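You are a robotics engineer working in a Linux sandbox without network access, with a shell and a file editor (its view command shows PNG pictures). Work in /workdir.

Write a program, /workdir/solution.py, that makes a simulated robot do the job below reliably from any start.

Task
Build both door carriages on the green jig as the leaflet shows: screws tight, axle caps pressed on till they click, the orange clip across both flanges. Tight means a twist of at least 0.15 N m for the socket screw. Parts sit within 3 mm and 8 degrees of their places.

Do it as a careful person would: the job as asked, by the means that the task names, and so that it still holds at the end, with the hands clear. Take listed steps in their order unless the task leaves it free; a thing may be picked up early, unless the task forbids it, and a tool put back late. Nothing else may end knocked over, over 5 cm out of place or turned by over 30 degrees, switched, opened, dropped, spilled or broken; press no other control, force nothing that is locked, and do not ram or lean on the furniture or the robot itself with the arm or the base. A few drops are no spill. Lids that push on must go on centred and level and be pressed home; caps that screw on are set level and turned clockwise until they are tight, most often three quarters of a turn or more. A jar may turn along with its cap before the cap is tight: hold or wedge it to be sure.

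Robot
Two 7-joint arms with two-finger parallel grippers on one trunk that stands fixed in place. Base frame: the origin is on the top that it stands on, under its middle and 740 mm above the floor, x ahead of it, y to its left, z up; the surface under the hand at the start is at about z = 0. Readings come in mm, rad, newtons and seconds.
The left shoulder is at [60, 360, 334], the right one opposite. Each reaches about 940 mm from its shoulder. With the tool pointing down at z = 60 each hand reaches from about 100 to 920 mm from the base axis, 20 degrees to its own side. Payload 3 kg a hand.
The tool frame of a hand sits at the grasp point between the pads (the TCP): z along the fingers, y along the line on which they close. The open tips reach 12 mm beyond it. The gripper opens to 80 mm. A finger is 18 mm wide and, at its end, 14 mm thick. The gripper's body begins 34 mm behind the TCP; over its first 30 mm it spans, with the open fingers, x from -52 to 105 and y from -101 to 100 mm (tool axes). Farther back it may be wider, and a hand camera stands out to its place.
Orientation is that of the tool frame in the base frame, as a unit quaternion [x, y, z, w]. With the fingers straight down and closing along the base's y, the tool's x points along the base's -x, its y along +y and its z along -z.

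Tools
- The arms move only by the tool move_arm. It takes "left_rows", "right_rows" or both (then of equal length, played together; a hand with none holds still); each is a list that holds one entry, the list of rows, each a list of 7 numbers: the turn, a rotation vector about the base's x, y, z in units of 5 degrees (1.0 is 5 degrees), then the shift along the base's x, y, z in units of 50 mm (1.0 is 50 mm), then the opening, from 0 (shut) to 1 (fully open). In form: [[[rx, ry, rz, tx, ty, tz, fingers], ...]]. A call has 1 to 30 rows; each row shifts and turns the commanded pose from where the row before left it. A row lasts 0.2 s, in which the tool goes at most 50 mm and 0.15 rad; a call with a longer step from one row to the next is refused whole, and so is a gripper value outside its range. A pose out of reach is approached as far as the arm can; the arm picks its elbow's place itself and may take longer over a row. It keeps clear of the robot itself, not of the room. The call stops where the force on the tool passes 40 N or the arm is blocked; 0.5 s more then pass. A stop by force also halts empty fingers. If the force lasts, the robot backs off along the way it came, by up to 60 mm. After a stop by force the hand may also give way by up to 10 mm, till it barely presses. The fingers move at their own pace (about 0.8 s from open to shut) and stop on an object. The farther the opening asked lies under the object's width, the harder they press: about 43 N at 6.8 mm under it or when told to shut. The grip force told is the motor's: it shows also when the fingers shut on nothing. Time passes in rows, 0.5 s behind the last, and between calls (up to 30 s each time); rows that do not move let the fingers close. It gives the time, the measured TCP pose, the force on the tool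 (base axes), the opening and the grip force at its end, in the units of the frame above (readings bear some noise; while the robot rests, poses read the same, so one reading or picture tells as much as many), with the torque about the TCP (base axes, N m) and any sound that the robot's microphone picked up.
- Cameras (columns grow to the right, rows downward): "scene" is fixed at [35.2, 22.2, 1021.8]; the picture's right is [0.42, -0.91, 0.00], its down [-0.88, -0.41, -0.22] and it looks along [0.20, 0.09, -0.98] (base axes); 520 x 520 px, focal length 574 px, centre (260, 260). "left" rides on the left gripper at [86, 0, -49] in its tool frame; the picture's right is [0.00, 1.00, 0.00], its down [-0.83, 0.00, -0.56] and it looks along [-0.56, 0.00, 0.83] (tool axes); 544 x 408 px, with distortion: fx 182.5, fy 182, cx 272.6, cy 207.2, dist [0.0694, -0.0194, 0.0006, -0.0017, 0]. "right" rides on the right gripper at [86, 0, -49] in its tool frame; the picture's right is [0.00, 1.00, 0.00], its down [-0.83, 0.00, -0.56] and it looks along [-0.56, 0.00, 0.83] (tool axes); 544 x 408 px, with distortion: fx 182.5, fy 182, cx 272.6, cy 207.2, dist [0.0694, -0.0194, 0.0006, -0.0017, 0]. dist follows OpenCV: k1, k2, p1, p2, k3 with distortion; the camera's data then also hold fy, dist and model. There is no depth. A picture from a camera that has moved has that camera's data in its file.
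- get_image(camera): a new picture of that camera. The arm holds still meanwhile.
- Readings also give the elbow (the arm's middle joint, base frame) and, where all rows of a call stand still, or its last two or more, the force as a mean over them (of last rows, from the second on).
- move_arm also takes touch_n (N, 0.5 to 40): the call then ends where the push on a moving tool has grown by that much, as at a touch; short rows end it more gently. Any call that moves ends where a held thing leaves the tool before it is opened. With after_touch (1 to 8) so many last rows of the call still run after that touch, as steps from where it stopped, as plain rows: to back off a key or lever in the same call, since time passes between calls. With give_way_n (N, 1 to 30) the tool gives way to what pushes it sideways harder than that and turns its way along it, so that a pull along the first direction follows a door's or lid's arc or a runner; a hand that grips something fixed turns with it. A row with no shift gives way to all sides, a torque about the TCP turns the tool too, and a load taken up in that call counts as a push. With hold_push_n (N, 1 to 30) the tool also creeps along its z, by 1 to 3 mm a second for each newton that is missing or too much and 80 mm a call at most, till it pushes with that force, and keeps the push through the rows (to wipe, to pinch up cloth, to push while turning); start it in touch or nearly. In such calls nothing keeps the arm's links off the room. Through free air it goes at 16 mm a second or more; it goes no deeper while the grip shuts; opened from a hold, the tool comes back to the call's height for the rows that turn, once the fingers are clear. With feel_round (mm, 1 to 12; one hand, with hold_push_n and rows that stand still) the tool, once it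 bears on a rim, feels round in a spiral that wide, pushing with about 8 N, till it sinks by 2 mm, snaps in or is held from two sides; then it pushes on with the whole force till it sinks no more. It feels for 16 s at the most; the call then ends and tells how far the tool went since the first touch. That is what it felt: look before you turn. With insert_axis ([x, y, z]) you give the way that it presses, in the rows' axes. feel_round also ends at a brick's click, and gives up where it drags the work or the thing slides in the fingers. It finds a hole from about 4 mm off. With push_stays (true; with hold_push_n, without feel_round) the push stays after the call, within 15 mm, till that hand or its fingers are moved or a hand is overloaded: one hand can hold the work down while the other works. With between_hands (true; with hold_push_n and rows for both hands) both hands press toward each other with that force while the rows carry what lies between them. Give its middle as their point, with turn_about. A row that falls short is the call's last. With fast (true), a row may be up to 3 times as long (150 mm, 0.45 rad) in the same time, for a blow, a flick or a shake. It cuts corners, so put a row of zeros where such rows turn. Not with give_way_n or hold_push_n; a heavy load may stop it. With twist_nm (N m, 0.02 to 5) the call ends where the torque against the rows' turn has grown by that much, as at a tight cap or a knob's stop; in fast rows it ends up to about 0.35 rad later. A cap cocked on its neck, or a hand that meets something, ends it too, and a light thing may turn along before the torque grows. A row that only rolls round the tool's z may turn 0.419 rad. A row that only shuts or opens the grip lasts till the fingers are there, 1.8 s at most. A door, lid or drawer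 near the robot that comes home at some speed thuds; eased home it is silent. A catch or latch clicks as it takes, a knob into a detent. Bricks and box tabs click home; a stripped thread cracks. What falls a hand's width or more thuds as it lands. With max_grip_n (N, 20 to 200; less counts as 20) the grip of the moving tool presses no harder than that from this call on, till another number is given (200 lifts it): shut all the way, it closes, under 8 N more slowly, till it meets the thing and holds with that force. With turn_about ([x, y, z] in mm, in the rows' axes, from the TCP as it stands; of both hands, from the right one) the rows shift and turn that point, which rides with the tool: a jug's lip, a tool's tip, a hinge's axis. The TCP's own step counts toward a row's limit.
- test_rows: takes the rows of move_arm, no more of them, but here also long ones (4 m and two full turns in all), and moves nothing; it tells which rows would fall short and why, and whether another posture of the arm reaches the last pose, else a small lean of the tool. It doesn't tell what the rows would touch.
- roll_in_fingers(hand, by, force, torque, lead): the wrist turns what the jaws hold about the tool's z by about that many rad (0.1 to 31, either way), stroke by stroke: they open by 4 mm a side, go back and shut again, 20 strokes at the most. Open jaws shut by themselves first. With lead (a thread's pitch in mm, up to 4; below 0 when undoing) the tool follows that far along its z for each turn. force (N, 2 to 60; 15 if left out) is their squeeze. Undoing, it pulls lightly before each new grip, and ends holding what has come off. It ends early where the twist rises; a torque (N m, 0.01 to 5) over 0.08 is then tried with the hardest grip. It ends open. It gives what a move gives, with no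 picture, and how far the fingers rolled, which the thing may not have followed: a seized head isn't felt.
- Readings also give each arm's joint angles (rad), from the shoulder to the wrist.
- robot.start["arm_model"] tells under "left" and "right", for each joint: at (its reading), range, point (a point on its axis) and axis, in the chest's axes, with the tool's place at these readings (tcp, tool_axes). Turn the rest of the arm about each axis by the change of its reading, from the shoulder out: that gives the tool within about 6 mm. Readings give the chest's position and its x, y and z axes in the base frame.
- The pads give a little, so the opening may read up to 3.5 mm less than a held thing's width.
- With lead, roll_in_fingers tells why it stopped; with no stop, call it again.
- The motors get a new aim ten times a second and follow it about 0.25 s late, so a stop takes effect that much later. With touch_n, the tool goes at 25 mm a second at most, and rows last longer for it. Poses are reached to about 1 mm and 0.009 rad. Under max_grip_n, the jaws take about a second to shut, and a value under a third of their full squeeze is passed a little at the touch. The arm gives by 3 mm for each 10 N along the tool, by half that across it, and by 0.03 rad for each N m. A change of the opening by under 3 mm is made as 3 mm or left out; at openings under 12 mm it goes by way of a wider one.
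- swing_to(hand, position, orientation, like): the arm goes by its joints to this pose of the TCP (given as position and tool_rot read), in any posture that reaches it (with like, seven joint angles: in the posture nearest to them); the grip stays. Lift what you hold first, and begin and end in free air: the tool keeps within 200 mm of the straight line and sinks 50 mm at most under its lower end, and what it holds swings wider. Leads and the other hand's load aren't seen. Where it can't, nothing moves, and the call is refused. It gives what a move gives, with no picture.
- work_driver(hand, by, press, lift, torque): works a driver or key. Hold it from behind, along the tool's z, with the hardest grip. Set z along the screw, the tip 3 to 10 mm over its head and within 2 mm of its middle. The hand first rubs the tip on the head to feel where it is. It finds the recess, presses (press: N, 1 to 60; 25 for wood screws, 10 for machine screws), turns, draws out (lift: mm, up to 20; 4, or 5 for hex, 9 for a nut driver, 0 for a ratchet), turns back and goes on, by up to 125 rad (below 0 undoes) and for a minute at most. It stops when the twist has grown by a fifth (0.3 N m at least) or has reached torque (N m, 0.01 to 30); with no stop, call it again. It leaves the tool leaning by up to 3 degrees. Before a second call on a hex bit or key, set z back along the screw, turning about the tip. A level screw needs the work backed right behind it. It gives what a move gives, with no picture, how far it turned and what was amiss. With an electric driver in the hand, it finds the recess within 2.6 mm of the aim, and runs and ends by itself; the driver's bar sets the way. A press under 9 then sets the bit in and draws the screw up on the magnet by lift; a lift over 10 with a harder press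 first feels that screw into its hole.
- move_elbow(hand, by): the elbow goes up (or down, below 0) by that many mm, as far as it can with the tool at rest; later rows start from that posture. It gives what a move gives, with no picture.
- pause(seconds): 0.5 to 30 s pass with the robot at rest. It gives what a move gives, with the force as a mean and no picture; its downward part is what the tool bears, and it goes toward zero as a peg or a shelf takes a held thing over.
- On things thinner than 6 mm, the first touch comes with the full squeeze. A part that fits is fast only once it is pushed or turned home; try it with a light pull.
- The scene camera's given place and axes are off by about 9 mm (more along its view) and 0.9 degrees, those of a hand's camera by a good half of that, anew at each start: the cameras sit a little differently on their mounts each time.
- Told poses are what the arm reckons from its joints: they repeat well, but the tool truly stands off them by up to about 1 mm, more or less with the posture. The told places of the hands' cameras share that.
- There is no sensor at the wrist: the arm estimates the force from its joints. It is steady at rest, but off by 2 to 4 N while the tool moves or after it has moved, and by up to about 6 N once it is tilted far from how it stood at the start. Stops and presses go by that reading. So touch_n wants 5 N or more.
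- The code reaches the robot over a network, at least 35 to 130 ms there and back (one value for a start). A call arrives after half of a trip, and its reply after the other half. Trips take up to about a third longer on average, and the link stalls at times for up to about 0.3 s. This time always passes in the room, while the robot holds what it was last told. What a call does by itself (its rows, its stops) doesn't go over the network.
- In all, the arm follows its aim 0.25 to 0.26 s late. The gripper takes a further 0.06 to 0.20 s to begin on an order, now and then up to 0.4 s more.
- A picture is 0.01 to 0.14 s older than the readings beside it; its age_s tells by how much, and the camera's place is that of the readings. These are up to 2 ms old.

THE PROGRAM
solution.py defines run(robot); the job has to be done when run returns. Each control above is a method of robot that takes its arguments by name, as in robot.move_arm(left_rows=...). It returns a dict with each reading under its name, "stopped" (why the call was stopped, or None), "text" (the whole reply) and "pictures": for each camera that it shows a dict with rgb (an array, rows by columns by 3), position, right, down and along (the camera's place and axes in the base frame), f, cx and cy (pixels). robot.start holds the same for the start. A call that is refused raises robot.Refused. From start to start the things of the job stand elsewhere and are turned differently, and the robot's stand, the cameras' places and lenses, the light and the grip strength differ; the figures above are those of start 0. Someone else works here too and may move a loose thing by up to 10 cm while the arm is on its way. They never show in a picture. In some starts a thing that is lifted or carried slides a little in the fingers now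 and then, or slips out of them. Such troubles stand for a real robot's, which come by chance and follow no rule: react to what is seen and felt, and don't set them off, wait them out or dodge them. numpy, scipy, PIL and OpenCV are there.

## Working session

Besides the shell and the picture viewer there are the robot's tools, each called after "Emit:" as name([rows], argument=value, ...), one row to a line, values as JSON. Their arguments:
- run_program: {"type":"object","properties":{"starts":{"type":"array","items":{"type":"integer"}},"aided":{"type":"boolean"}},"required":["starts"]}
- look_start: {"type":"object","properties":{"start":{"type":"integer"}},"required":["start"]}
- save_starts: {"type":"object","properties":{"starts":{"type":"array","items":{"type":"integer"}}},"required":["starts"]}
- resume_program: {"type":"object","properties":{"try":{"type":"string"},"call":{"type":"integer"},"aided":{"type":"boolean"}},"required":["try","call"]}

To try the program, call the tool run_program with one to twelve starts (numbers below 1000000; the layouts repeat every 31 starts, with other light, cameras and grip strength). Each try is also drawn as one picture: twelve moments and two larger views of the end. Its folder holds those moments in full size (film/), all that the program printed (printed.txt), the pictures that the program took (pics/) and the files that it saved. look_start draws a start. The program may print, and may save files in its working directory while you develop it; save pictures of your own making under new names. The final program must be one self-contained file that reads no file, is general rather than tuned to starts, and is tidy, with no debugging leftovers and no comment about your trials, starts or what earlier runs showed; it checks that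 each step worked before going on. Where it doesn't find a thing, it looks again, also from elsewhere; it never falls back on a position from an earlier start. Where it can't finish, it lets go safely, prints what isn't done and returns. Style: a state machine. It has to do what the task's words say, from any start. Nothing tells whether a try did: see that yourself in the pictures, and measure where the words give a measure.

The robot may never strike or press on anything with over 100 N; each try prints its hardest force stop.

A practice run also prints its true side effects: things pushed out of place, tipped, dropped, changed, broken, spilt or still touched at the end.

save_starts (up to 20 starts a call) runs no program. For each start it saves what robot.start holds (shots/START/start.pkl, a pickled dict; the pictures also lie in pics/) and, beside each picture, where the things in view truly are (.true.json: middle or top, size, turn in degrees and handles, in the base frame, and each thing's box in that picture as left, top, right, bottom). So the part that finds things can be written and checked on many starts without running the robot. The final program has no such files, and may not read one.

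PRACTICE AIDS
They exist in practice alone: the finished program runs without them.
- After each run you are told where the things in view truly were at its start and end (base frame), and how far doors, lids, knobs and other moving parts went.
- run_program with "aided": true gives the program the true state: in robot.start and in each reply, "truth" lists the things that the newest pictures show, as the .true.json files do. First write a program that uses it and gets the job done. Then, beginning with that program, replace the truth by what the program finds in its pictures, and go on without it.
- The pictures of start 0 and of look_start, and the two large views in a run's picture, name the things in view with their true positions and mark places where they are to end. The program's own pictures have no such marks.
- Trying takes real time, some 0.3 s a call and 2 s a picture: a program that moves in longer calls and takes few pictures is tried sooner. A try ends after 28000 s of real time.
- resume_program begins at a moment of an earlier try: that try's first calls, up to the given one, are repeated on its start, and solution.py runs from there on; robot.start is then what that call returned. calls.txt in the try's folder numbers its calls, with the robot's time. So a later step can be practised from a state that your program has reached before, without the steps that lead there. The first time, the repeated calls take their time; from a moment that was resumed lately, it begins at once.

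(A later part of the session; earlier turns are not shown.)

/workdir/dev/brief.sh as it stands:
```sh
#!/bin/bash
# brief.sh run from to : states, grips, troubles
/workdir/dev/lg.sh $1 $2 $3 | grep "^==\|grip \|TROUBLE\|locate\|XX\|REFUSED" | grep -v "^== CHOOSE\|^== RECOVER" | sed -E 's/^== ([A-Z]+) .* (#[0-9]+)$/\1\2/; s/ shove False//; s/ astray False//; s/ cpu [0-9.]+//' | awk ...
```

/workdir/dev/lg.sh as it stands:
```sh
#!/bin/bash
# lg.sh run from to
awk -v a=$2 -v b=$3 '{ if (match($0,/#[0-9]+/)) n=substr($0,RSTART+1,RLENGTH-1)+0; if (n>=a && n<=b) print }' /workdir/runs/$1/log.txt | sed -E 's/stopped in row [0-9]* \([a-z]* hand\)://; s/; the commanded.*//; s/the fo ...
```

Emit:
run_program(starts=[62,63,65,66,67,68,69,70,71,72,73,82], aided=true)

```text
start 62: the program ran to its end; ended at 987 s after 719 calls; force stops 0; side effects: none; picture: runs/045_start62/film.png
truly, at the start (base frame, mm): roller bracket middle [404.0, 149.0, 13.0], turned 7.0 degrees; anti-jump block middle [440.0, 8.0, 11.0], turned -119.0 degrees; door wheel middle [171.0, 408.0, 6.0], turned -71.0 degrees; door wheel middle [114.0, 156.0, 6.0], turned 113.0 degrees; roller bracket middle [483.0, 411.0, 13.0], turned -24.0 degrees; door wheel middle [323.0, 513.0, 6.0], turned -16.0 degrees; door wheel middle [185.0, 267.0, 6.0], turned 18.0 degrees; pair clip middle [112.0, -17.0, 9.0], turned 62.0 degrees; socket screw middle [398.0, -57.0, 5.0], turned -107.0 degrees; axle cap middle [18.0, -170.0, 6.0], turned -62.0 degrees; axle cap middle [89.0, -105.0, 6.0], turned 14.0 degrees; socket screw middle [336.0, -25.0, 5.0], turned -139.0 degrees; axle cap middle [351.0, -168.0, 6.0], turned 144.0 degrees; axle cap middle [356.0, -90.0, 6.0], turned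 -47.0 degrees; leaflet middle [601.0, 89.0, 133.0], turned -90.0 degrees; leaflet middle [881.0, 80.0, 133.0], turned 90.0 degrees
truly, at the end (base frame, mm): roller bracket middle [266.0, 155.0, 31.0], turned -90.0 degrees; anti-jump block middle [274.0, 5.0, 33.0], turned -89.0 degrees; door wheel middle [282.0, 42.0, 30.0], turned 173.0 degrees; door wheel middle [282.0, 192.0, 30.0], turned 53.0 degrees; roller bracket middle [267.0, 5.0, 31.0], turned -90.0 degrees; anti-jump block middle [274.0, 155.0, 33.0], turned -89.0 degrees; door wheel middle [282.0, 118.0, 30.0], turned -137.0 degrees; door wheel middle [282.0, -32.0, 30.0], turned 153.0 degrees; pair clip middle [235.0, 80.0, 42.0], turned -90.0 degrees; socket screw middle [260.0, 155.0, 31.0], turned -36.0 degrees; axle cap middle [282.0, -32.0, 43.0], turned -31.0 degrees; axle cap middle [282.0, 42.0, 43.0], turned -63.0 degrees; axle cap middle [282.0, 118.0, 43.0], turned 144.0 degrees; axle cap middle [282.0, 192.0, 43.0], turned -31.0 degrees; screw holder middle [290.0, -337.0, 16.0], turned -109.0 degrees
Both carriages are built.
clock 987 real 1586 cpu 59 calls 719 stage 5 search 0 inspect 0 shove 0 approach 22
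#95 APPROACH bracket: the left arm cannot get at the wheel

start 63: the program ran to its end; ended at 959 s after 696 calls; force stops 0; side effects: none; picture: runs/045_start63/film.png
truly, at the start (base frame, mm): roller bracket middle [132.0, 63.0, 13.0], turned -21.0 degrees; anti-jump block middle [220.0, -495.0, 11.0], turned -79.0 degrees; door wheel middle [258.0, 81.0, 6.0], turned -119.0 degrees; door wheel middle [372.0, 73.0, 6.0], turned -142.0 degrees; roller bracket middle [444.0, -85.0, 13.0], turned -129.0 degrees; anti-jump block middle [270.0, -358.0, 11.0], turned -4.0 degrees; door wheel middle [494.0, 172.0, 6.0], turned 83.0 degrees; door wheel middle [463.0, 430.0, 6.0], turned 15.0 degrees; pair clip middle [140.0, -171.0, 9.0], turned 23.0 degrees; socket screw middle [145.0, -163.0, 22.0], turned 146.0 degrees; axle cap middle [447.0, -272.0, 6.0], turned 112.0 degrees; axle cap middle [221.0, -289.0, 6.0], turned -40.0 degrees; socket screw middle [491.0, -210.0, 6.0], turned -14.0 degrees; axle cap middle [416.0, -208.0, 6.0], turned 98.0 degrees; axle cap middle [550.0, -401.0, 6.0], turned 174.0 degrees; leaflet middle [638.0, -69.0, 133.0], turned -93.0 degrees
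truly, at the end (base frame, mm): roller bracket middle [317.0, -195.0, 31.0], turned -90.0 degrees; anti-jump block middle [323.0, -194.0, 33.0], turned -90.0 degrees; door wheel middle [332.0, -82.0, 30.0], turned -104.0 degrees; door wheel middle [332.0, -7.0, 30.0], turned -97.0 degrees; roller bracket middle [317.0, -45.0, 31.0], turned -90.0 degrees; anti-jump block middle [323.0, -45.0, 33.0], turned -90.0 degrees; door wheel middle [332.0, -157.0, 30.0], turned 52.0 degrees; door wheel middle [332.0, -231.0, 30.0], turned -62.0 degrees; pair clip middle [285.0, -121.0, 42.0], turned 90.0 degrees; socket screw middle [310.0, -195.0, 31.0], turned -39.0 degrees; axle cap middle [332.0, -82.0, 43.0], turned 111.0 degrees; axle cap middle [332.0, -231.0, 43.0], turned -39.0 degrees; socket screw middle [310.0, -45.0, 31.0], turned -7.0 degrees; axle cap middle [332.0, -8.0, 43.0], turned 158.0 degrees; axle cap middle [332.0, -157.0, 43.0], turned -94.0 degrees; hex key middle [325.0, -535.0, 54.0], turned -89.0 degrees
Both carriages are built.
clock 959 real 1530 cpu 50 calls 696 stage 4 search 0 inspect 0 shove 0 approach 21

start 65: the program ran to its end; ended at 988 s after 718 calls; force stops 0; side effects: none; picture: runs/045_start65/film.png
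truly, at the start (base frame, mm): roller bracket middle [271.0, 306.0, 13.0], turned -5.0 degrees; door wheel middle [423.0, 398.0, 6.0], turned 143.0 degrees; door wheel middle [437.0, 91.0, 6.0], turned 32.0 degrees; roller bracket middle [446.0, 278.0, 13.0], turned -46.0 degrees; anti-jump block middle [415.0, -464.0, 11.0], turned -36.0 degrees; door wheel middle [334.0, 188.0, 6.0], turned -24.0 degrees; door wheel middle [260.0, 552.0, 6.0], turned 89.0 degrees; pair clip middle [426.0, -161.0, 9.0], turned -160.0 degrees; socket screw middle [438.0, -309.0, 5.0], turned -40.0 degrees; axle cap middle [339.0, -271.0, 6.0], turned -40.0 degrees; socket screw middle [392.0, -286.0, 5.0], turned -60.0 degrees; axle cap middle [372.0, -222.0, 6.0], turned -171.0 degrees; leaflet middle [600.0, -51.0, 133.0], turned -91.0 degrees; screw holder middle [336.0, -423.0, 16.0], turned -94.0 degrees; leaflet middle [881.0, -20.0, 133.0], turned 90.0 degrees
truly, at the end (base frame, mm): roller bracket middle [266.0, -95.0, 31.0], turned -90.0 degrees; anti-jump block middle [273.0, -95.0, 33.0], turned -89.0 degrees; door wheel middle [282.0, -58.0, 30.0], turned 83.0 degrees; door wheel middle [282.0, 19.0, 30.0], turned -28.0 degrees; roller bracket middle [266.0, 55.0, 31.0], turned -90.0 degrees; anti-jump block middle [274.0, 55.0, 33.0], turned -90.0 degrees; door wheel middle [281.0, 93.0, 30.0], turned 36.0 degrees; door wheel middle [282.0, -132.0, 30.0], turned -46.0 degrees; pair clip middle [235.0, -20.0, 42.0], turned 90.0 degrees; socket screw middle [260.0, -95.0, 31.0], turned -40.0 degrees; axle cap middle [282.0, 18.0, 43.0], turned -23.0 degrees; axle cap middle [282.0, -58.0, 43.0], turned 159.0 degrees; socket screw middle [260.0, 55.0, 31.0],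 turned -40.0 degrees; axle cap middle [282.0, -132.0, 43.0], turned 3.0 degrees; axle cap middle [282.0, 92.0, 43.0], turned 174.0 degrees; hex key middle [332.0, -472.0, 54.0], turned -94.0 degrees
Both carriages are built.
clock 988 real 1550 cpu 48 calls 718 stage 5 search 0 inspect 0 shove 0 approach 22

start 66: the program ran to its end; ended at 914 s after 671 calls; force stops 0; side effects: none; picture: runs/045_start66/film.png
truly, at the start (base frame, mm): roller bracket middle [435.0, 501.0, 13.0], turned -108.0 degrees; anti-jump block middle [369.0, -321.0, 11.0], turned 136.0 degrees; door wheel middle [313.0, 556.0, 6.0], turned -153.0 degrees; door wheel middle [143.0, 260.0, 6.0], turned 4.0 degrees; roller bracket middle [321.0, 376.0, 13.0], turned -108.0 degrees; anti-jump block middle [449.0, 99.0, 11.0], turned -10.0 degrees; door wheel middle [414.0, 225.0, 6.0], turned -171.0 degrees; door wheel middle [498.0, 328.0, 6.0], turned -114.0 degrees; pair clip middle [390.0, -213.0, 9.0], turned 120.0 degrees; socket screw middle [211.0, -270.0, 5.0], turned -112.0 degrees; axle cap middle [500.0, 48.0, 6.0], turned -179.0 degrees; axle cap middle [171.0, -159.0, 6.0], turned 67.0 degrees; socket screw middle [272.0, -393.0, 5.0], turned -45.0 degrees; axle cap middle [284.0, -314.0, 6.0], turned 73.0 degrees; axle cap middle [180.0, -7.0, 6.0], turned 16.0 degrees; hex key middle [535.0, -277.0, 54.0], turned -59.0 degrees
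truly, at the end (base frame, mm): roller bracket middle [317.0, 155.0, 31.0], turned -90.0 degrees; anti-jump block middle [323.0, 5.0, 33.0], turned -89.0 degrees; door wheel middle [332.0, 118.0, 30.0], turned 72.0 degrees; door wheel middle [332.0, -32.0, 30.0], turned 4.0 degrees; roller bracket middle [316.0, 5.0, 31.0], turned -90.0 degrees; anti-jump block middle [324.0, 155.0, 33.0], turned -90.0 degrees; door wheel middle [332.0, 192.0, 30.0], turned -142.0 degrees; door wheel middle [332.0, 42.0, 30.0], turned -174.0 degrees; pair clip middle [285.0, 79.0, 42.0], turned 90.0 degrees; socket screw middle [310.0, 5.0, 31.0], turned -39.0 degrees; axle cap middle [332.0, 118.0, 43.0], turned -104.0 degrees; axle cap middle [332.0, 42.0, 43.0], turned 52.0 degrees; socket screw middle [310.0, 155.0, 31.0], turned -6.0 degrees; axle cap middle [332.0, -32.0, 43.0], turned 73.0 degrees; axle cap middle [332.0, 192.0, 43.0], turned -28.0 degrees
Both carriages are built.
clock 914 real 1461 cpu 45 calls 671 stage 3 search 0 inspect 1 shove 0 approach 20
#156 APPROACH screw: stopped in row 21 (right hand): the arm was blocked (arm near the robo

start 67: the program ran to its end; ended at 958 s after 704 calls; force stops 1, the hardest at 40 N; side effects: none; picture: runs/045_start67/film.png
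truly, at the start (base frame, mm): roller bracket middle [488.0, 327.0, 13.0], turned -96.0 degrees; anti-jump block middle [479.0, -226.0, 11.0], turned 127.0 degrees; door wheel middle [179.0, 177.0, 6.0], turned 69.0 degrees; door wheel middle [516.0, 437.0, 6.0], turned -33.0 degrees; roller bracket middle [241.0, 344.0, 13.0], turned 43.0 degrees; anti-jump block middle [151.0, -155.0, 11.0], turned -94.0 degrees; door wheel middle [313.0, 237.0, 6.0], turned 135.0 degrees; door wheel middle [439.0, 162.0, 6.0], turned -28.0 degrees; pair clip middle [453.0, 10.0, 9.0], turned -17.0 degrees; socket screw middle [178.0, -108.0, 5.0], turned -71.0 degrees; axle cap middle [272.0, -229.0, 6.0], turned -74.0 degrees; axle cap middle [123.0, -228.0, 6.0], turned 164.0 degrees; socket screw middle [238.0, -301.0, 6.0], turned 146.0 degrees; axle cap middle [151.0, -35.0, 6.0], turned 149.0 degrees; axle cap middle [185.0, -375.0, 6.0], turned -7.0 degrees; leaflet middle [623.0, 29.0, 133.0], turned -93.0 degrees
truly, at the end (base frame, mm): roller bracket middle [317.0, 105.0, 31.0], turned -90.0 degrees; anti-jump block middle [324.0, -45.0, 33.0], turned -90.0 degrees; door wheel middle [332.0, -82.0, 30.0], turned 84.0 degrees; door wheel middle [332.0, 68.0, 30.0], turned -77.0 degrees; roller bracket middle [317.0, -45.0, 31.0], turned -90.0 degrees; anti-jump block middle [323.0, 105.0, 33.0], turned -90.0 degrees; door wheel middle [332.0, -7.0, 30.0], turned 105.0 degrees; door wheel middle [332.0, 142.0, 30.0], turned 16.0 degrees; pair clip middle [285.0, 30.0, 42.0], turned -91.0 degrees; socket screw middle [310.0, 105.0, 31.0], turned -42.0 degrees; axle cap middle [332.0, -7.0, 43.0], turned -90.0 degrees; axle cap middle [332.0, -81.0, 43.0], turned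 -15.0 degrees; socket screw middle [310.0, -45.0, 31.0], turned -23.0 degrees; axle cap middle [332.0, 68.0, 43.0], turned 74.0 degrees; axle cap middle [332.0, 142.0, 43.0], turned 70.0 degrees; hex key middle [385.0, -361.0, 54.0], turned -97.0 degrees
Both carriages are built.
clock 958 real 1570 cpu 53 calls 704 stage 5 search 1 inspect 1 shove 0 approach 22
#82 APPROACH bracket: the bracket is not where it was

start 68: the program ran to its end; ended at 949 s after 703 calls; force stops 0; side effects: none; picture: runs/045_start68/film.png
truly, at the start (base frame, mm): roller bracket middle [172.0, 183.0, 13.0], turned 119.0 degrees; anti-jump block middle [439.0, 176.0, 11.0], turned -99.0 degrees; door wheel middle [494.0, 413.0, 6.0], turned 77.0 degrees; door wheel middle [294.0, 385.0, 6.0], turned 66.0 degrees; roller bracket middle [210.0, 602.0, 13.0], turned -169.0 degrees; anti-jump block middle [425.0, 18.0, 11.0], turned -130.0 degrees; door wheel middle [465.0, 285.0, 6.0], turned -113.0 degrees; door wheel middle [339.0, 642.0, 6.0], turned -175.0 degrees; pair clip middle [230.0, -139.0, 9.0], turned -19.0 degrees; socket screw middle [200.0, -265.0, 5.0], turned -21.0 degrees; axle cap middle [86.0, -89.0, 6.0], turned -65.0 degrees; axle cap middle [355.0, -64.0, 6.0], turned 64.0 degrees; socket screw middle [494.0, -103.0, 5.0], turned -122.0 degrees; axle cap middle [171.0, -33.0, 6.0], turned 48.0 degrees; axle cap middle [267.0, -251.0, 6.0], turned 65.0 degrees; leaflet middle [641.0, 115.0, 133.0], turned -92.0 degrees
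truly, at the end (base frame, mm): roller bracket middle [316.0, 255.0, 31.0], turned -90.0 degrees; anti-jump block middle [323.0, 255.0, 33.0], turned -90.0 degrees; door wheel middle [332.0, 143.0, 30.0], turned 47.0 degrees; door wheel middle [332.0, 68.0, 30.0], turned 111.0 degrees; roller bracket middle [316.0, 105.0, 31.0], turned -89.0 degrees; anti-jump block middle [324.0, 106.0, 33.0], turned -89.0 degrees; door wheel middle [331.0, 292.0, 30.0], turned -67.0 degrees; door wheel middle [332.0, 218.0, 30.0], turned 47.0 degrees; pair clip middle [285.0, 180.0, 42.0], turned 89.0 degrees; socket screw middle [310.0, 255.0, 31.0], turned -5.0 degrees; axle cap middle [332.0, 69.0, 43.0], turned 12.0 degrees; axle cap middle [332.0, 292.0, 43.0], turned 79.0 degrees; socket screw middle [310.0, 105.0, 31.0], turned -3.0 degrees; axle cap middle [332.0, 218.0, 43.0], turned 18.0 degrees; axle cap middle [332.0, 143.0, 43.0], turned 35.0 degrees
Both carriages are built.
clock 949 real 1528 cpu 50 calls 703 stage 3 search 0 inspect 1 shove 0 approach 21
#82 APPROACH bracket: the bracket is not where it was

start 69: the program ran to its end; ended at 1098 s after 768 calls; force stops 0; side effects: none; picture: runs/045_start69/film.png
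truly, at the start (base frame, mm): roller bracket middle [197.0, 526.0, 13.0], turned -16.0 degrees; anti-jump block middle [467.0, 133.0, 11.0], turned -99.0 degrees; door wheel middle [224.0, 250.0, 6.0], turned 170.0 degrees; roller bracket middle [507.0, 527.0, 13.0], turned -51.0 degrees; door wheel middle [466.0, 678.0, 6.0], turned -111.0 degrees; door wheel middle [318.0, 681.0, 6.0], turned -79.0 degrees; pair clip middle [448.0, 14.0, 9.0], turned 58.0 degrees; axle cap middle [233.0, 76.0, 6.0], turned -6.0 degrees; leaflet middle [647.0, 161.0, 133.0], turned -91.0 degrees; hex key middle [424.0, -248.0, 54.0], turned -81.0 degrees; leaflet middle [931.0, 180.0, 133.0], turned 90.0 degrees; screw holder middle [416.0, -199.0, 16.0], turned -81.0 degrees
truly, at the end (base frame, mm): roller bracket middle [317.0, 105.0, 31.0], turned -90.0 degrees; anti-jump block middle [324.0, 255.0, 33.0], turned -90.0 degrees; door wheel middle [332.0, 142.0, 30.0], turned 27.0 degrees; door wheel middle [332.0, 68.0, 30.0], turned 94.0 degrees; roller bracket middle [317.0, 255.0, 31.0], turned -90.0 degrees; anti-jump block middle [324.0, 105.0, 33.0], turned -90.0 degrees; door wheel middle [332.0, 218.0, 30.0], turned 159.0 degrees; door wheel middle [332.0, 292.0, 30.0], turned -79.0 degrees; pair clip middle [285.0, 180.0, 42.0], turned 90.0 degrees; axle cap middle [332.0, 68.0, 43.0], turned -101.0 degrees; axle cap middle [332.0, 292.0, 43.0], turned 155.0 degrees; axle cap middle [332.0, 218.0, 43.0], turned 70.0 degrees; axle cap middle [332.0, 142.0, 43.0], turned 73.0 degrees
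Both carriages are built.
clock 1098 real 1719 cpu 58 calls 768 stage 4 search 2 inspect 3 shove 0 approach 24
#79 PICK bracket: the part left the fingers
#662 APPROACH cap: the cap is not where it was
#705 CARRY cap: the part left the fingers

start 70: the program ran to its end; ended at 867 s after 648 calls; force stops 0; side effects: none; picture: runs/045_start70/film.png
truly, at the start (base frame, mm): roller bracket middle [216.0, 293.0, 13.0], turned -22.0 degrees; door wheel middle [288.0, 460.0, 6.0], turned -156.0 degrees; door wheel middle [376.0, 512.0, 6.0], turned -146.0 degrees; roller bracket middle [387.0, 316.0, 13.0], turned -176.0 degrees; anti-jump block middle [223.0, 54.0, 11.0], turned 55.0 degrees; door wheel middle [505.0, 123.0, 6.0], turned 131.0 degrees; door wheel middle [299.0, 526.0, 6.0], turned -170.0 degrees; pair clip middle [415.0, 126.0, 9.0], turned 93.0 degrees; socket screw middle [460.0, -111.0, 5.0], turned 29.0 degrees; axle cap middle [444.0, -52.0, 6.0], turned -82.0 degrees; socket screw middle [296.0, 95.0, 24.0], turned 110.0 degrees; axle cap middle [485.0, -379.0, 6.0], turned 55.0 degrees; leaflet middle [652.0, 94.0, 133.0], turned -91.0 degrees; hex key middle [488.0, -277.0, 54.0], turned -90.0 degrees; screw holder middle [488.0, -227.0, 16.0], turned -90.0 degrees; leaflet middle [931.0, 80.0, 133.0], turned 90.0 degrees
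truly, at the end (base frame, mm): roller bracket middle [316.0, 5.0, 31.0], turned -90.0 degrees; anti-jump block middle [324.0, 155.0, 33.0], turned -90.0 degrees; door wheel middle [332.0, -33.0, 30.0], turned -171.0 degrees; door wheel middle [333.0, 118.0, 30.0], turned 94.0 degrees; roller bracket middle [317.0, 155.0, 31.0], turned -90.0 degrees; anti-jump block middle [323.0, 5.0, 33.0], turned -90.0 degrees; door wheel middle [332.0, 193.0, 30.0], turned -154.0 degrees; door wheel middle [332.0, 41.0, 30.0], turned 114.0 degrees; pair clip middle [285.0, 79.0, 42.0], turned 89.0 degrees; socket screw middle [310.0, 5.0, 31.0], turned -2.0 degrees; axle cap middle [332.0, 42.0, 43.0], turned -36.0 degrees; axle cap middle [332.0, 118.0, 43.0], turned -54.0 degrees; socket screw middle [310.0, 155.0, 31.0], turned -3.0 degrees; axle cap middle [332.0, 192.0, 43.0], turned 85.0 degrees; axle cap middle [332.0, -32.0, 43.0], turned -76.0 degrees
Both carriages are built.
clock 867 real 1380 cpu 40 calls 648 stage 2 search 0 inspect 0 shove 0 approach 18

start 71: the program ran to its end; ended at 1143 s after 762 calls; force stops 0; side effects: none; picture: runs/045_start71/film.png
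truly, at the start (base frame, mm): roller bracket middle [174.0, 196.0, 13.0], turned -76.0 degrees; anti-jump block middle [460.0, 114.0, 11.0], turned 1.0 degrees; door wheel middle [428.0, 191.0, 6.0], turned -2.0 degrees; door wheel middle [414.0, 548.0, 6.0], turned -81.0 degrees; roller bracket middle [282.0, 512.0, 13.0], turned -74.0 degrees; anti-jump block middle [504.0, -226.0, 11.0], turned -140.0 degrees; door wheel middle [538.0, 530.0, 6.0], turned 36.0 degrees; door wheel middle [486.0, 451.0, 6.0], turned -23.0 degrees; pair clip middle [259.0, -146.0, 9.0], turned -111.0 degrees; socket screw middle [211.0, -48.0, 5.0], turned -145.0 degrees; axle cap middle [194.0, -54.0, 6.0], turned 43.0 degrees; axle cap middle [204.0, -97.0, 6.0], turned 43.0 degrees; socket screw middle [505.0, -60.0, 5.0], turned 54.0 degrees; axle cap middle [214.0, 15.0, 6.0], turned -80.0 degrees; axle cap middle [459.0, 26.0, 6.0], turned -47.0 degrees; leaflet middle [639.0, 86.0, 133.0], turned -93.0 degrees
truly, at the end (base frame, mm): roller bracket middle [316.0, 205.0, 31.0], turned -90.0 degrees; anti-jump block middle [323.0, 55.0, 33.0], turned -90.0 degrees; door wheel middle [332.0, 243.0, 30.0], turned 74.0 degrees; door wheel middle [332.0, 93.0, 30.0], turned -140.0 degrees; roller bracket middle [317.0, 55.0, 31.0], turned -90.0 degrees; anti-jump block middle [324.0, 206.0, 33.0], turned -90.0 degrees; door wheel middle [332.0, 18.0, 30.0], turned -23.0 degrees; door wheel middle [332.0, 169.0, 30.0], turned -18.0 degrees; pair clip middle [285.0, 130.0, 42.0], turned 90.0 degrees; socket screw middle [310.0, 205.0, 31.0], turned -30.0 degrees; axle cap middle [332.0, 169.0, 43.0], turned 60.0 degrees; axle cap middle [332.0, 92.0, 43.0], turned 89.0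 degrees; socket screw middle [310.0, 55.0, 31.0], turned -29.0 degrees; axle cap middle [332.0, 18.0, 43.0], turned -156.0 degrees; axle cap middle [332.0, 243.0, 43.0], turned -17.0 degrees
Both carriages are built.
clock 1143 real 1865 cpu 52 calls 762 stage 5 search 0 inspect 1 shove 0 approach 20
#80 FIT bracket: the left bracket did not go down
#721 CARRY clip: the left arm fell short

start 72: the program ran to its end; ended at 1043 s after 745 calls; force stops 1, the hardest at 40 N; side effects: none; picture: runs/045_start72/film.png
truly, at the start (base frame, mm): roller bracket middle [245.0, 306.0, 13.0], turned 8.0 degrees; anti-jump block middle [195.0, -225.0, 11.0], turned 29.0 degrees; door wheel middle [169.0, 60.0, 6.0], turned -58.0 degrees; door wheel middle [345.0, 350.0, 6.0], turned 150.0 degrees; roller bracket middle [255.0, 464.0, 13.0], turned 75.0 degrees; anti-jump block middle [236.0, 61.0, 11.0], turned 25.0 degrees; door wheel middle [493.0, 410.0, 6.0], turned 157.0 degrees; door wheel middle [411.0, 306.0, 6.0], turned 119.0 degrees; pair clip middle [437.0, -109.0, 9.0], turned 134.0 degrees; socket screw middle [466.0, -219.0, 5.0], turned -158.0 degrees; axle cap middle [503.0, -138.0, 6.0], turned 81.0 degrees; axle cap middle [262.0, -337.0, 6.0], turned -117.0 degrees; socket screw middle [301.0, -364.0, 5.0], turned -118.0 degrees; axle cap middle [231.0, -81.0, 6.0], turned -170.0 degrees; axle cap middle [343.0, -453.0, 6.0], turned 134.0 degrees; leaflet middle [596.0, 105.0, 133.0], turned -90.0 degrees
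truly, at the end (base frame, mm): roller bracket middle [316.0, -95.0, 31.0], turned -90.0 degrees; anti-jump block middle [323.0, -95.0, 33.0], turned -90.0 degrees; door wheel middle [333.0, 92.0, 30.0], turned 166.0 degrees; door wheel middle [332.0, -133.0, 30.0], turned 75.0 degrees; roller bracket middle [317.0, 55.0, 31.0], turned -90.0 degrees; anti-jump block middle [324.0, 55.0, 33.0], turned -90.0 degrees; door wheel middle [332.0, -58.0, 30.0], turned 81.0 degrees; door wheel middle [332.0, 17.0, 30.0], turned 108.0 degrees; pair clip middle [285.0, -20.0, 42.0], turned 89.0 degrees; socket screw middle [310.0, 55.0, 31.0], turned 0.0 degrees; axle cap middle [332.0, -58.0, 43.0], turned 110.0 degrees; axle cap middle [332.0, -132.0, 43.0], turned -132.0 degrees; socket screw middle [310.0, -95.0, 31.0], turned 1.0 degrees; axle cap middle [332.0, 92.0, 43.0], turned 101.0 degrees; axle cap middle [332.0, 18.0, 43.0], turned -122.0 degrees; hex key middle [470.0, -406.0, 54.0], turned -61.0 degrees
Both carriages are built.
clock 1043 real 1687 cpu 58 calls 745 stage 6 search 0 inspect 1 shove 0 approach 23
#168 APPROACH block: the block is not where it was

start 73: the program ran to its end; ended at 1043 s after 745 calls; force stops 0; side effects: none; picture: runs/045_start73/film.png
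truly, at the start (base frame, mm): roller bracket middle [173.0, 68.0, 13.0], turned -106.0 degrees; anti-jump block middle [444.0, -165.0, 11.0], turned 7.0 degrees; door wheel middle [511.0, 335.0, 6.0], turned -10.0 degrees; roller bracket middle [424.0, 190.0, 13.0], turned -149.0 degrees; anti-jump block middle [216.0, -486.0, 11.0], turned 63.0 degrees; door wheel middle [413.0, -69.0, 6.0], turned 4.0 degrees; door wheel middle [182.0, 200.0, 6.0], turned 168.0 degrees; pair clip middle [419.0, -271.0, 9.0], turned -179.0 degrees; socket screw middle [405.0, -378.0, 5.0], turned -23.0 degrees; axle cap middle [255.0, -317.0, 6.0], turned 162.0 degrees; socket screw middle [371.0, -330.0, 5.0], turned -72.0 degrees; axle cap middle [228.0, -201.0, 6.0], turned -46.0 degrees; axle cap middle [310.0, -323.0, 6.0], turned 61.0 degrees; hex key middle [483.0, -488.0, 54.0], turned -74.0 degrees; screw holder middle [469.0, -440.0, 16.0], turned -74.0 degrees; leaflet middle [617.0, -74.0, 133.0], turned -88.0 degrees
truly, at the end (base frame, mm): roller bracket middle [316.0, -195.0, 31.0], turned -90.0 degrees; anti-jump block middle [324.0, -45.0, 33.0], turned -90.0 degrees; door wheel middle [332.0, -231.0, 30.0], turned 58.0 degrees; door wheel middle [332.0, -81.0, 30.0], turned -71.0 degrees; roller bracket middle [316.0, -45.0, 31.0], turned -90.0 degrees; anti-jump block middle [323.0, -194.0, 33.0], turned -90.0 degrees; door wheel middle [332.0, -8.0, 30.0], turned -117.0 degrees; door wheel middle [332.0, -158.0, 30.0], turned 167.0 degrees; pair clip middle [284.0, -112.0, 42.0], turned 90.0 degrees; socket screw middle [310.0, -45.0, 31.0], turned -24.0 degrees; axle cap middle [332.0, -82.0, 43.0], turned 127.0 degrees; axle cap middle [332.0, -232.0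, 43.0], turned -92.0 degrees; socket screw middle [310.0, -195.0, 31.0], turned -17.0 degrees; axle cap middle [332.0, -8.0, 43.0], turned -121.0 degrees; axle cap middle [332.0, -158.0, 43.0], turned -150.0 degrees; hex key middle [483.0, -488.0, 54.0], turned -74.0 degrees
Both carriages are built.
clock 1043 real 1695 cpu 65 calls 745 stage 7 search 0 inspect 0 shove 0 approach 24

start 82: the program ran to its end; ended at 1060 s after 768 calls; force stops 0; side effects: none; picture: runs/045_start82/film.png
truly, at the start (base frame, mm): roller bracket middle [454.0, 110.0, 13.0], turned 75.0 degrees; anti-jump block middle [486.0, -11.0, 11.0], turned -72.0 degrees; door wheel middle [261.0, 463.0, 6.0], turned 170.0 degrees; door wheel middle [373.0, 568.0, 6.0], turned -175.0 degrees; roller bracket middle [474.0, 392.0, 13.0], turned -27.0 degrees; anti-jump block middle [416.0, 4.0, 11.0], turned -152.0 degrees; door wheel middle [302.0, 283.0, 6.0], turned -103.0 degrees; door wheel middle [440.0, 247.0, 6.0], turned 139.0 degrees; pair clip middle [94.0, -149.0, 9.0], turned 75.0 degrees; axle cap middle [214.0, 26.0, 6.0], turned -144.0 degrees; axle cap middle [328.0, -141.0, 6.0], turned -171.0 degrees; axle cap middle [456.0, -102.0, 6.0], turned 162.0 degrees; leaflet middle [645.0, 71.0, 133.0], turned -91.0 degrees; hex key middle [437.0, -339.0, 54.0], turned -64.0 degrees; screw holder middle [415.0, -294.0, 16.0], turned -64.0 degrees
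truly, at the end (base frame, mm): roller bracket middle [317.0, 5.0, 31.0], turned -90.0 degrees; anti-jump block middle [323.0, 155.0, 33.0], turned -90.0 degrees; door wheel middle [332.0, -32.0, 30.0], turned -174.0 degrees; door wheel middle [332.0, 118.0, 30.0], turned 133.0 degrees; roller bracket middle [316.0, 155.0, 31.0], turned -90.0 degrees; anti-jump block middle [324.0, 5.0, 33.0], turned -89.0 degrees; door wheel middle [332.0, 42.0, 30.0], turned -148.0 degrees; door wheel middle [332.0, 192.0, 30.0], turned 168.0 degrees; pair clip middle [285.0, 80.0, 42.0], turned 90.0 degrees; axle cap middle [332.0, 42.0, 43.0], turned -71.0 degrees; axle cap middle [332.0, 192.0, 43.0], turned 159.0 degrees; socket screw middle [310.0, 155.0, 31.0], turned 154.0 degrees; axle cap middle [332.0, 118.0, 43.0], turned 178.0 degrees; axle cap middle [332.0, -32.0, 43.0], turned -42.0 degrees; hex key middle [437.0, -339.0, 54.0], turned -64.0 degrees
Both carriages are built.
clock 1060 real 1668 cpu 60 calls 768 stage 6 search 1 inspect 1 shove 0 approach 24
#364 PICK screw: the part left the fingers
```

```bash
cd /workdir; n=$(grep -n "^== APPROACH clip" runs/045_start73/log.txt | head -1 | grep -o "#[0-9]*" | tr -d '#'); dev/lg.sh 045_start73 $((n-1)) 760 | grep -v "refit \(wheel\|cap\|block\|screw\)"; grep -n "grip clip" runs/045_start73/log.txt | cut -c1-200
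```

```text
 #713 986.8 l n=5  at [332,-231.6,90.8] F[0.8,-0.5,-0.7] op 22.3  
== CHECK cap on the right axle of the right bracket #713
 #714 look l [117]
== CHOOSE cap on the right axle of the right bracket #714
 grip clip [418.3,-271.3,8.8] left direct=True yaw 1 tilt -0 shove False astray False at [0,0,16] w 14 op 29.0 cost 1.8 cpu 0.2
== APPROACH clip #714
 #715 test every row is in reach
 #716 990.6 l n=14  at [418.6,-271.4,70.8] F[0.6,-0.4,-1.5] op 29.1  
 #717 test every row is in reach
 #718 look l [118]
 refit clip ['ON_TOP'] moved [0,0,0] turn [0,0,0] sup 0.83 out 0.89 fill 1.00 -> [418.5,-271.6,8.9] 0.9 TRUE d=[0.5,0.6,0.1] yaw=-179.0 tilt=0
== PICK clip #718
 #719 992.0 l n=3  at [418.8,-272.2,39.3] F[1,0.4,-0.1] op 29.1  
 #720 992.9 l n=2  at [418.9,-271.4,39.7] F[1,0.7,-1.2] op 29.1  
 #721 994.9 l n=7 {'touch_n': 9} at [418.4,-272.1,16.5] F[-0.5,-1,-0.1] op 29.1  
 #722 996.1 l n=1  at [418.6,-271.9,16.3] F[0,-0.6,-0.5] op 13.6  
 #723 look l [119]
 refit clip ['GRIPPED'] moved [-0.2,-0.2,0] turn [0,0,0.3] sup 0.80 out 0.84 fill 1.00 -> [418.3,-272,8.8] 1.2 TRUE d=[0.7,0,0.2] yaw=-179.0 tilt=0
 #724 997.4 l n=3  at [419.1,-271.8,38.3] F[-0.4,-0.6,-1.5] op 13.6  
== CARRY clip #724
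 #725 1003.4 l n=25  at [285.9,-120,74.1] F[-0.5,-0.9,-0.5] op 13.6  
 #726 look l [120]
 refit clip ['STEADY'] moved [0,0,0.1] turn [0,0,0] sup 0.67 out 0.81 fill 1.00 -> [284.6,-119.9,66.4] -90.6 TRUE d=[1.4,-0.1,0.6] yaw=89.0 tilt=0
 refit clip ['SLID'] moved [0.1,0,0.5] turn [0,0,0] sup 0.73 out 0.78 fill 1.00 -> [284.6,-119.8,66.7] -90.6 TRUE d=[1.4,-0.2,0.3] yaw=89.0 tilt=0
 refit bracket ['SETTLED'] moved [-0.5,0.5,0] turn [0,0,0.2] sup 0.57 out 0.53 fill 0.65 -> [315.6,-44.8,31] -89.9 TRUE d=[1.4,-0.2,0] yaw=-90.0 tilt=0
 refit bracket ['SETTLED'] moved [-0.2,0.3,0] turn [0,0,-0.2] sup 0.75 out 0.39 fill 0.88 -> [315.3,-194.7,31] -89.9 TRUE d=[0.7,-0.3,0] yaw=-90.0 tilt=0
 #727 1004.5 l n=2  at [285.2,-120.2,64.7] F[0,-0.6,-1.4] op 13.6  
== FIT clip #727
 #728 look l [121]
 refit clip ['STEADY'] moved [0.1,-0.1,0.2] turn [0,0,0] sup 0.64 out 0.79 fill 1.00 -> [284.1,-120.2,57.5] -90.6 TRUE d=[0.9,0.2,0.5] yaw=89.0 tilt=0
 refit clip ['SLID'] moved [0.1,0,0.5] turn [0,0,0] sup 0.72 out 0.76 fill 1.00 -> [284.1,-120.1,57.9] -90.6 TRUE d=[0.9,0.1,0.1] yaw=89.0 tilt=0
 refit bracket ['SETTLED'] moved [0.2,0.3,0] turn [0,0,0.1] sup 0.64 out 0.44 fill 0.49 -> [315.8,-44.5,31] -89.8 TRUE d=[1.2,-0.5,0] yaw=-90.0 tilt=0
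 refit bracket ['SETTLED'] moved [0.6,-0.3,0] turn [0,0,0.1] sup 0.77 out 0.40 fill 0.73 -> [316,-195,31] -89.8 TRUE d=[0,0,0] yaw=-90.0 tilt=0
 #729 1005.6 l n=2  at [285.2,-120.2,63.8] F[0.7,-1.6,-1.8] op 13.6  
 #730 1006.6 l n=2  at [285.8,-120.4,65] F[0.7,-1.4,-1.3] op 13.6  
 #731 1008.3 l n=9 {'touch_n': 7} at [285.8,-120.4,58.5] F[0.2,-0.7,-0.4] op 13.6  [" TOUCH
 #732 look l [122]
 refit clip ['STEADY'] moved [0.1,-0.1,0.2] turn [0,0,0] sup 0.65 out 0.79 fill 1.00 -> [284.8,-120.4,51.2] -90.2 TRUE d=[1.2,-0.6,-0.2] yaw=90.0 tilt=0
 refit clip ['SLID'] moved [0.1,0,0.6] turn [0,0,0] sup 0.75 out 0.76 fill 1.00 -> [284.8,-120.3,51.6] -90.2 TRUE d=[1.2,-0.7,-0.6] yaw=90.0 tilt=0
 #733 1025.2 l n=3 {'hold_push_n': 8,'feel_round': 4} at [284.4,-110.9,49.2] F[1.6,3.5,8.6] op 13.6  ['the left tool went since the first touch: [-1.6,9.1,-0.1]']
 #734 1026.0 l n=1 {'touch_n': 7} at [284.4,-111,49.1] F[0.7,2.2,10.2] op 13.6  
 #735 1027.4 l n=4 {'touch_n': 12} at [284.5,-111.2,49.1] F[-0.7,5.1,17.8] op 13.6  
 #736 1028.2 l n=1  at [284.5,-111.2,49.1] F[0.6,2.2,10] op 13.6  
 #737 1030.1 l n=1  at [284.5,-111.4,49.2] F[-0.1,1.3,-1.3] op 20.5  
 #738 1031.6 l n=5  at [283.5,-110,84.5] F[0.8,0.7,-0.9] op 20.5  
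 #739 1032.6 l n=2  at [284.4,-111.4,89] F[0.2,0.1,-0.9] op 20.5  
== CHECK clip #739
 #740 look l [123]
 refit clip ['SETTLED'] moved [-0.8,1,0] turn [0,0,0] sup 0.56 out 0.72 fill 1.00 -> [283.6,-118.9,41.9] -90.2 TRUE d=[0.4,6.9,0.1] yaw=90.0 tilt=0
== CHOOSE clip #740
== REVIEW None #740
 #741 1034.6 l n=6  at [297.6,-79.3,107.8] F[-0.4,0,-0.9] op 79.7  
 #742 look l [124]
 refit bracket ['SETTLED'] moved [0,-0.2,0] turn [0,0,-0.3] sup 0.71 out 0.61 fill 0.78 -> [315.8,-44.7,31] -90.1 TRUE d=[0.2,-0.3,0] yaw=-90.0 tilt=0
 refit bracket ['SETTLED'] moved [-0.4,-0.1,0] turn [0,0,0.2] sup 0.66 out 0.61 fill 0.83 -> [315.6,-195.1,31] -89.6 TRUE d=[0.4,0.1,0] yaw=-90.0 tilt=0
 refit clip ['SETTLED'] moved [-0.2,0,0] turn [0,0,-0.1] sup 0.56 out 0.58 fill 0.65 -> [283.5,-118.8,41.9] -90.3 TRUE d=[0.5,6.8,0.1] yaw=90.0 tilt=0
== FINISH None #742
 #743 1039.7 l n=21  at [370.2,580.7,254.2] F[0.4,-0.8,-0.4] op 79.7  
 #744 1041.7 swing l n=0  at [347.3,600,257.5] F[1.3,0.9,-1.1] op 79.7  
 #745 1043.3 l n=5  at [245.1,655.1,269.9] F[-0.2,-0.3,-1] op 79.7  
1025:  grip clip [418.3, -271.3, 8.8] left direct=True yaw 1 tilt -0 shove False astray False at [0.0, 0.0, 16.0] w 14 op 29.0 cost 1.8 cpu 0.2
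```

```bash
cd /workdir; dev/brief.sh 045_start82 330 600 | cut -c1-200; grep -n "refit screw" runs/045_start82/log.txt | cut -c1-210 | tail -24
```

```text
 grip screw [73.6,-208.1,5.4] right direct=False yaw 53 tilt 53 at [18.6,1.2,16] w 13 op 39.0 cost 24.2
APPROACH#351 PICK#358 
 !! TROUBLE the part left the fingers
SEARCH#366 INSPECT#368 
 locate screw [89.3,-208.5,5] tilt 80 out 0.79 sup 0.69 shown 1.00 TRUE d=[-0.3,0.5,0] yaw=168.0 tilt=80
 grip screw [89.3,-208.5,5.4] right direct=False yaw 59 tilt 53 at [18.6,1.2,16] w 13 op 39.0 cost 24.2
APPROACH#381 PICK#389 STAGE#395 
 grip screw [250,-180.1,5.4] right direct=True yaw 150 tilt 45 at [24.4,0,16.5] w 13 op 28.0 cost 1.4
APPROACH#401 
 grip screw [251.6,-178.1,5.4] left direct=True yaw 172 tilt 45 at [24.4,0,16.5] w 13 op 28.0 cost 4.1
APPROACH#405 PICK#414 CARRY#421 FIT#427 CHECK#432 TIGHTEN#433 
 grip wheel [439.8,246.4,5.8] left direct=True yaw -120 tilt 0 at [0,0,14.5] w 34 op 49.0 cost 0.7
APPROACH#538 PICK#542 CARRY#547 FIT#552 CHECK#557 
 grip wheel [373.7,567,5.8] left direct=True yaw -30 tilt -0 at [0,0,14.5] w 34 op 49.0 cost 1.3
APPROACH#558 PICK#563 CARRY#568 FIT#573 CHECK#578 
 grip wheel [301.5,282.8,5.8] right direct=True yaw 135 tilt 0 at [0,0,14.5] w 34 op 49.0 cost 4.6
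APPROACH#579 PICK#586 CARRY#591 FIT#594 CHECK#599 
 grip wheel [261.4,461.1,5.8] left direct=False yaw 45 tilt 22 at [1.1,1.1,16.3] w 34 op 49.0 cost 6.3
APPROACH#600 
354:    refit screw ['SETTLED'] moved [0.5, 0.2, -0.0] turn [0.0, -0.0, 0.0] sup 0.54 out 0.38 fill 0.87 -> [311.2, 154.4, 35.0] -90.3 TRUE d=[-1.2, 0.6, 0.0] yaw=166.0 tilt=0
359:    refit screw ['SETTLED'] moved [0.0, -0.3, -0.0] turn [0.0, 0.0, -0.0] sup 0.75 out 0.39 fill 0.57 -> [311.2, 154.1, 35.0] -90.3 TRUE d=[-1.2, 0.9, 0.0] yaw=166.0 tilt=0
474:    refit screw ['STEADY'] moved [-0.0, 0.0, 0.0] turn [-0.0, -0.0, 0.0] sup 0.39 out 0.40 fill 0.38 -> [311.2, 154.2, 35.0] -90.3 TRUE d=[-1.2, 0.8, -4.0] yaw=154.0 tilt=0
475:    refit screw ['STEADY'] moved [-0.1, 0.0, 0.0] turn [-0.0, -0.0, 0.0] sup 0.64 out 0.35 fill 0.18 -> [311.2, 154.2, 31.0] -90.3 TRUE d=[-1.2, 0.8, -0.0] yaw=154.0 tilt=0
486:    refit screw ['ON_TOP'] moved [-0.2, -0.2, -0.0] turn [0.0, -0.0, -0.1] sup 0.71 out 0.81 fill 0.96 -> [73.4, -208.3, 5.4] -105.2 TRUE d=[-0.4, 0.3, -0.4] yaw=-50.0 tilt=79
493:    refit screw ['GRIPPED'] moved [0.2, 0.0, -0.0] turn [0.0, -0.0, 0.1] sup 0.13 out 0.35 fill 0.93 -> [76.7, -209.8, 5.4] -127.2 TRUE d=[-3.7, 1.8, 0.6] yaw=-50.0 tilt=80
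530:    refit screw ['ON_TOP'] moved [-0.0, -0.0, -0.0] turn [0.0, -0.0, 0.0] sup 0.73 out 0.80 fill 0.95 -> [89.2, -208.7, 5.4] -99.0 TRUE d=[-0.2, 0.7, -0.4] yaw=168.0 tilt=80
537:    refit screw ['GRIPPED'] moved [0.0, -0.0, -0.0] turn [-0.0, 0.0, -0.0] sup 0.14 out 0.33 fill 0.96 -> [93.0, -210.3, 5.4] -121.0 TRUE d=[-3.0, 1.3, -0.4] yaw=168.0 tilt=79
541:    refit screw ['STEADY'] moved [0.1, 0.0, 0.0] turn [-0.0, 0.0, 0.0] sup 0.14 out 0.33 fill 0.77 -> [98.5, -201.2, 25.0] -121.2 TRUE d=[-3.5, 1.2, 0.0] yaw=168.0 tilt=79
542:    refit screw ['SLID'] moved [0.0, 0.0, 2.2] turn [-0.0, -0.0, -0.0] sup 0.21 out 0.33 fill 0.77 -> [98.5, -201.2, 27.2] -121.2 TRUE d=[-3.5, 1.2, -2.2] yaw=168.0 tilt=79
555:    refit screw ['ON_TOP'] moved [-0.0, -0.0, -0.0] turn [-0.0, -0.0, -0.0] sup 0.69 out 0.77 fill 0.93 -> [251.6, -178.1, 5.4] 171.8 TRUE d=[-0.6, 0.1, -0.4] yaw=79.0 tilt=80
568:    refit screw ['ON_TOP'] moved [-0.0, -0.0, -0.0] turn [-0.0, -0.0, -0.2] sup 0.63 out 0.72 fill 0.93 -> [251.9, -178.0, 5.4] 171.6 TRUE d=[-0.9, 0.0, -0.4] yaw=79.0 tilt=80
576:    refit screw ['GRIPPED'] moved [-0.3, -0.1, 0.0] turn [-0.0, 0.0, -0.0] sup 0.64 out 0.58 fill 0.99 -> [251.6, -178.2, 5.4] 171.5 TRUE d=[-0.6, 0.2, -0.4] yaw=79.0 tilt=80
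582:    refit screw ['STEADY'] moved [-0.0, -0.0, -0.0] turn [-0.0, 0.0, 0.0] sup 0.42 out 0.61 fill 1.00 -> [309.5, 5.1, 70.9] 179.3 TRUE d=[-0.5, 0.9, 0.1] yaw=74.0 tilt=1
583:    refit screw ['SLID'] moved [-0.0, -0.0, 1.7] turn [-0.0, 0.0, 0.0] sup 0.38 out 0.62 fill 0.96 -> [309.5, 5.2, 72.6] 179.3 TRUE d=[-0.5, 0.8, -1.6] yaw=74.0 tilt=1
590:    refit screw ['STEADY'] moved [-0.0, -0.0, 0.1] turn [-0.0, 0.0, -0.0] sup 0.50 out 0.61 fill 0.99 -> [310.7, 4.1, 52.6] 179.6 TRUE d=[-0.7, 0.9, 0.4] yaw=75.0 tilt=1
591:    refit screw ['SLID'] moved [-0.0, -0.0, 0.1] turn [-0.0, -0.0, -0.0] sup 0.45 out 0.61 fill 0.99 -> [310.7, 4.1, 52.7] 179.6 TRUE d=[-0.7, 0.9, 0.3] yaw=75.0 tilt=1
599:    refit screw ['SETTLED'] moved [0.4, 0.1, -0.0] turn [-0.0, -0.0, 0.0] sup 0.55 out 0.41 fill 0.89 -> [310.8, 4.7, 35.0] -90.0 TRUE d=[-0.8, 0.3, 0.0] yaw=75.0 tilt=0
604:    refit screw ['SETTLED'] moved [0.2, -0.4, -0.0] turn [-0.0, 0.0, -0.0] sup 0.73 out 0.37 fill 0.58 -> [311.0, 4.3, 35.0] -90.0 TRUE d=[-1.0, 0.7, 0.0] yaw=75.0 tilt=0
708:    refit screw ['STEADY'] moved [-0.1, 0.1, 0.0] turn [-0.0, -0.0, -0.0] sup 0.34 out 0.40 fill 0.51 -> [310.9, 4.3, 35.0] -90.0 TRUE d=[-0.9, 0.7, -4.0] yaw=63.0 tilt=0
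709:    refit screw ['STEADY'] moved [-0.1, 0.0, 0.1] turn [0.0, -0.0, -0.0] sup 0.64 out 0.40 fill 0.25 -> [310.9, 4.3, 31.1] -90.0 TRUE d=[-0.9, 0.7, -0.1] yaw=63.0 tilt=0
1102:    refit screw ['SETTLED'] moved [-0.9, 0.1, 0.0] turn [0.0, -0.0, 0.0] sup 0.86 out 0.51 fill 0.40 -> [310.3, 154.2, 31.0] -90.3 TRUE d=[-0.3, 0.8, 0.0] yaw=154.0 tilt=0
1103:    refit screw ['SETTLED'] moved [0.0, 0.0, 0.0] turn [0.0, 0.0, 0.0] sup 0.00 out 0.00 fill 0.00 -> [311.0, 4.3, 31.0] -90.0 TRUE d=[-1.0, 150.7, 0.0] yaw=154.0 tilt=0
1116:    refit screw ['SETTLED'] moved [-1.2, 0.8, 0.0] turn [-0.0, -0.0, -0.0] sup 0.83 out 0.55 fill 0.50 -> [309.8, 5.0, 31.0] -90.0 TRUE d=[0.2, -0.0, 0.0] yaw=63.0 tilt=0
```

```bash
cd /workdir; ls; wc -l src/*.py; cat dev/build.sh; grep -n "def \|^class " src/90_job.py
```

```text
dev
pics
runs
shots
solution.py
src
start0
tmp
    97 src/10_head.py
   129 src/20_shapes.py
    36 src/25_things.py
   209 src/30_camera.py
   317 src/40_sight.py
   110 src/50_chain.py
   250 src/55_room.py
   333 src/60_arm.py
   466 src/70_plan.py
   519 src/90_job.py
  2466 total
#!/bin/bash
cd /workdir; cat src/*.py > solution.py; [ "$1" = final ] || cat dev/spy.py >> solution.py; python -c "import ast;ast.parse(open('solution.py').read())" && wc -l solution.py
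19:class State(Enum):
39:def is_near(thing, seated):
45:class Job:
48:    def __init__(self, robot):
61:    def step(self, state):
71:    def use(self, arm):
77:    def survey(self):
105:    def missing(self):
110:    def choose(self):
142:    def place_for(self, kind):
146:    def search(self):
163:    def look_at(self, point, distance, unlike=()):
181:    def inspect(self):
202:    def identify(self, clue, views):
216:    def hover(self, opening):
225:    def shove(self):
241:    def approach(self):
260:    def pick(self):
284:    def measure_load(self, view):
291:    def stage(self):
306:    def over_seat(self, height):
310:    def above_seat(self):
314:    def line_up(self):
324:    def carry(self):
334:    def fit(self):
348:    def lower(self, height, force, step):
352:    def unclicked(self):
356:    def set_down(self):
370:    def snap_on(self):
379:    def press(self):
393:    def seated(self, thing, view):
399:    def confirm(self, thing):
407:    def check(self):
417:    def accept(self, part):
422:    def tighten(self):
439:    def wind(self, start):
462:    def has_sunk(self, screw):
469:    def review(self):
488:    def recover(self):
502:    def finish(self):
516:def run(robot):
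```

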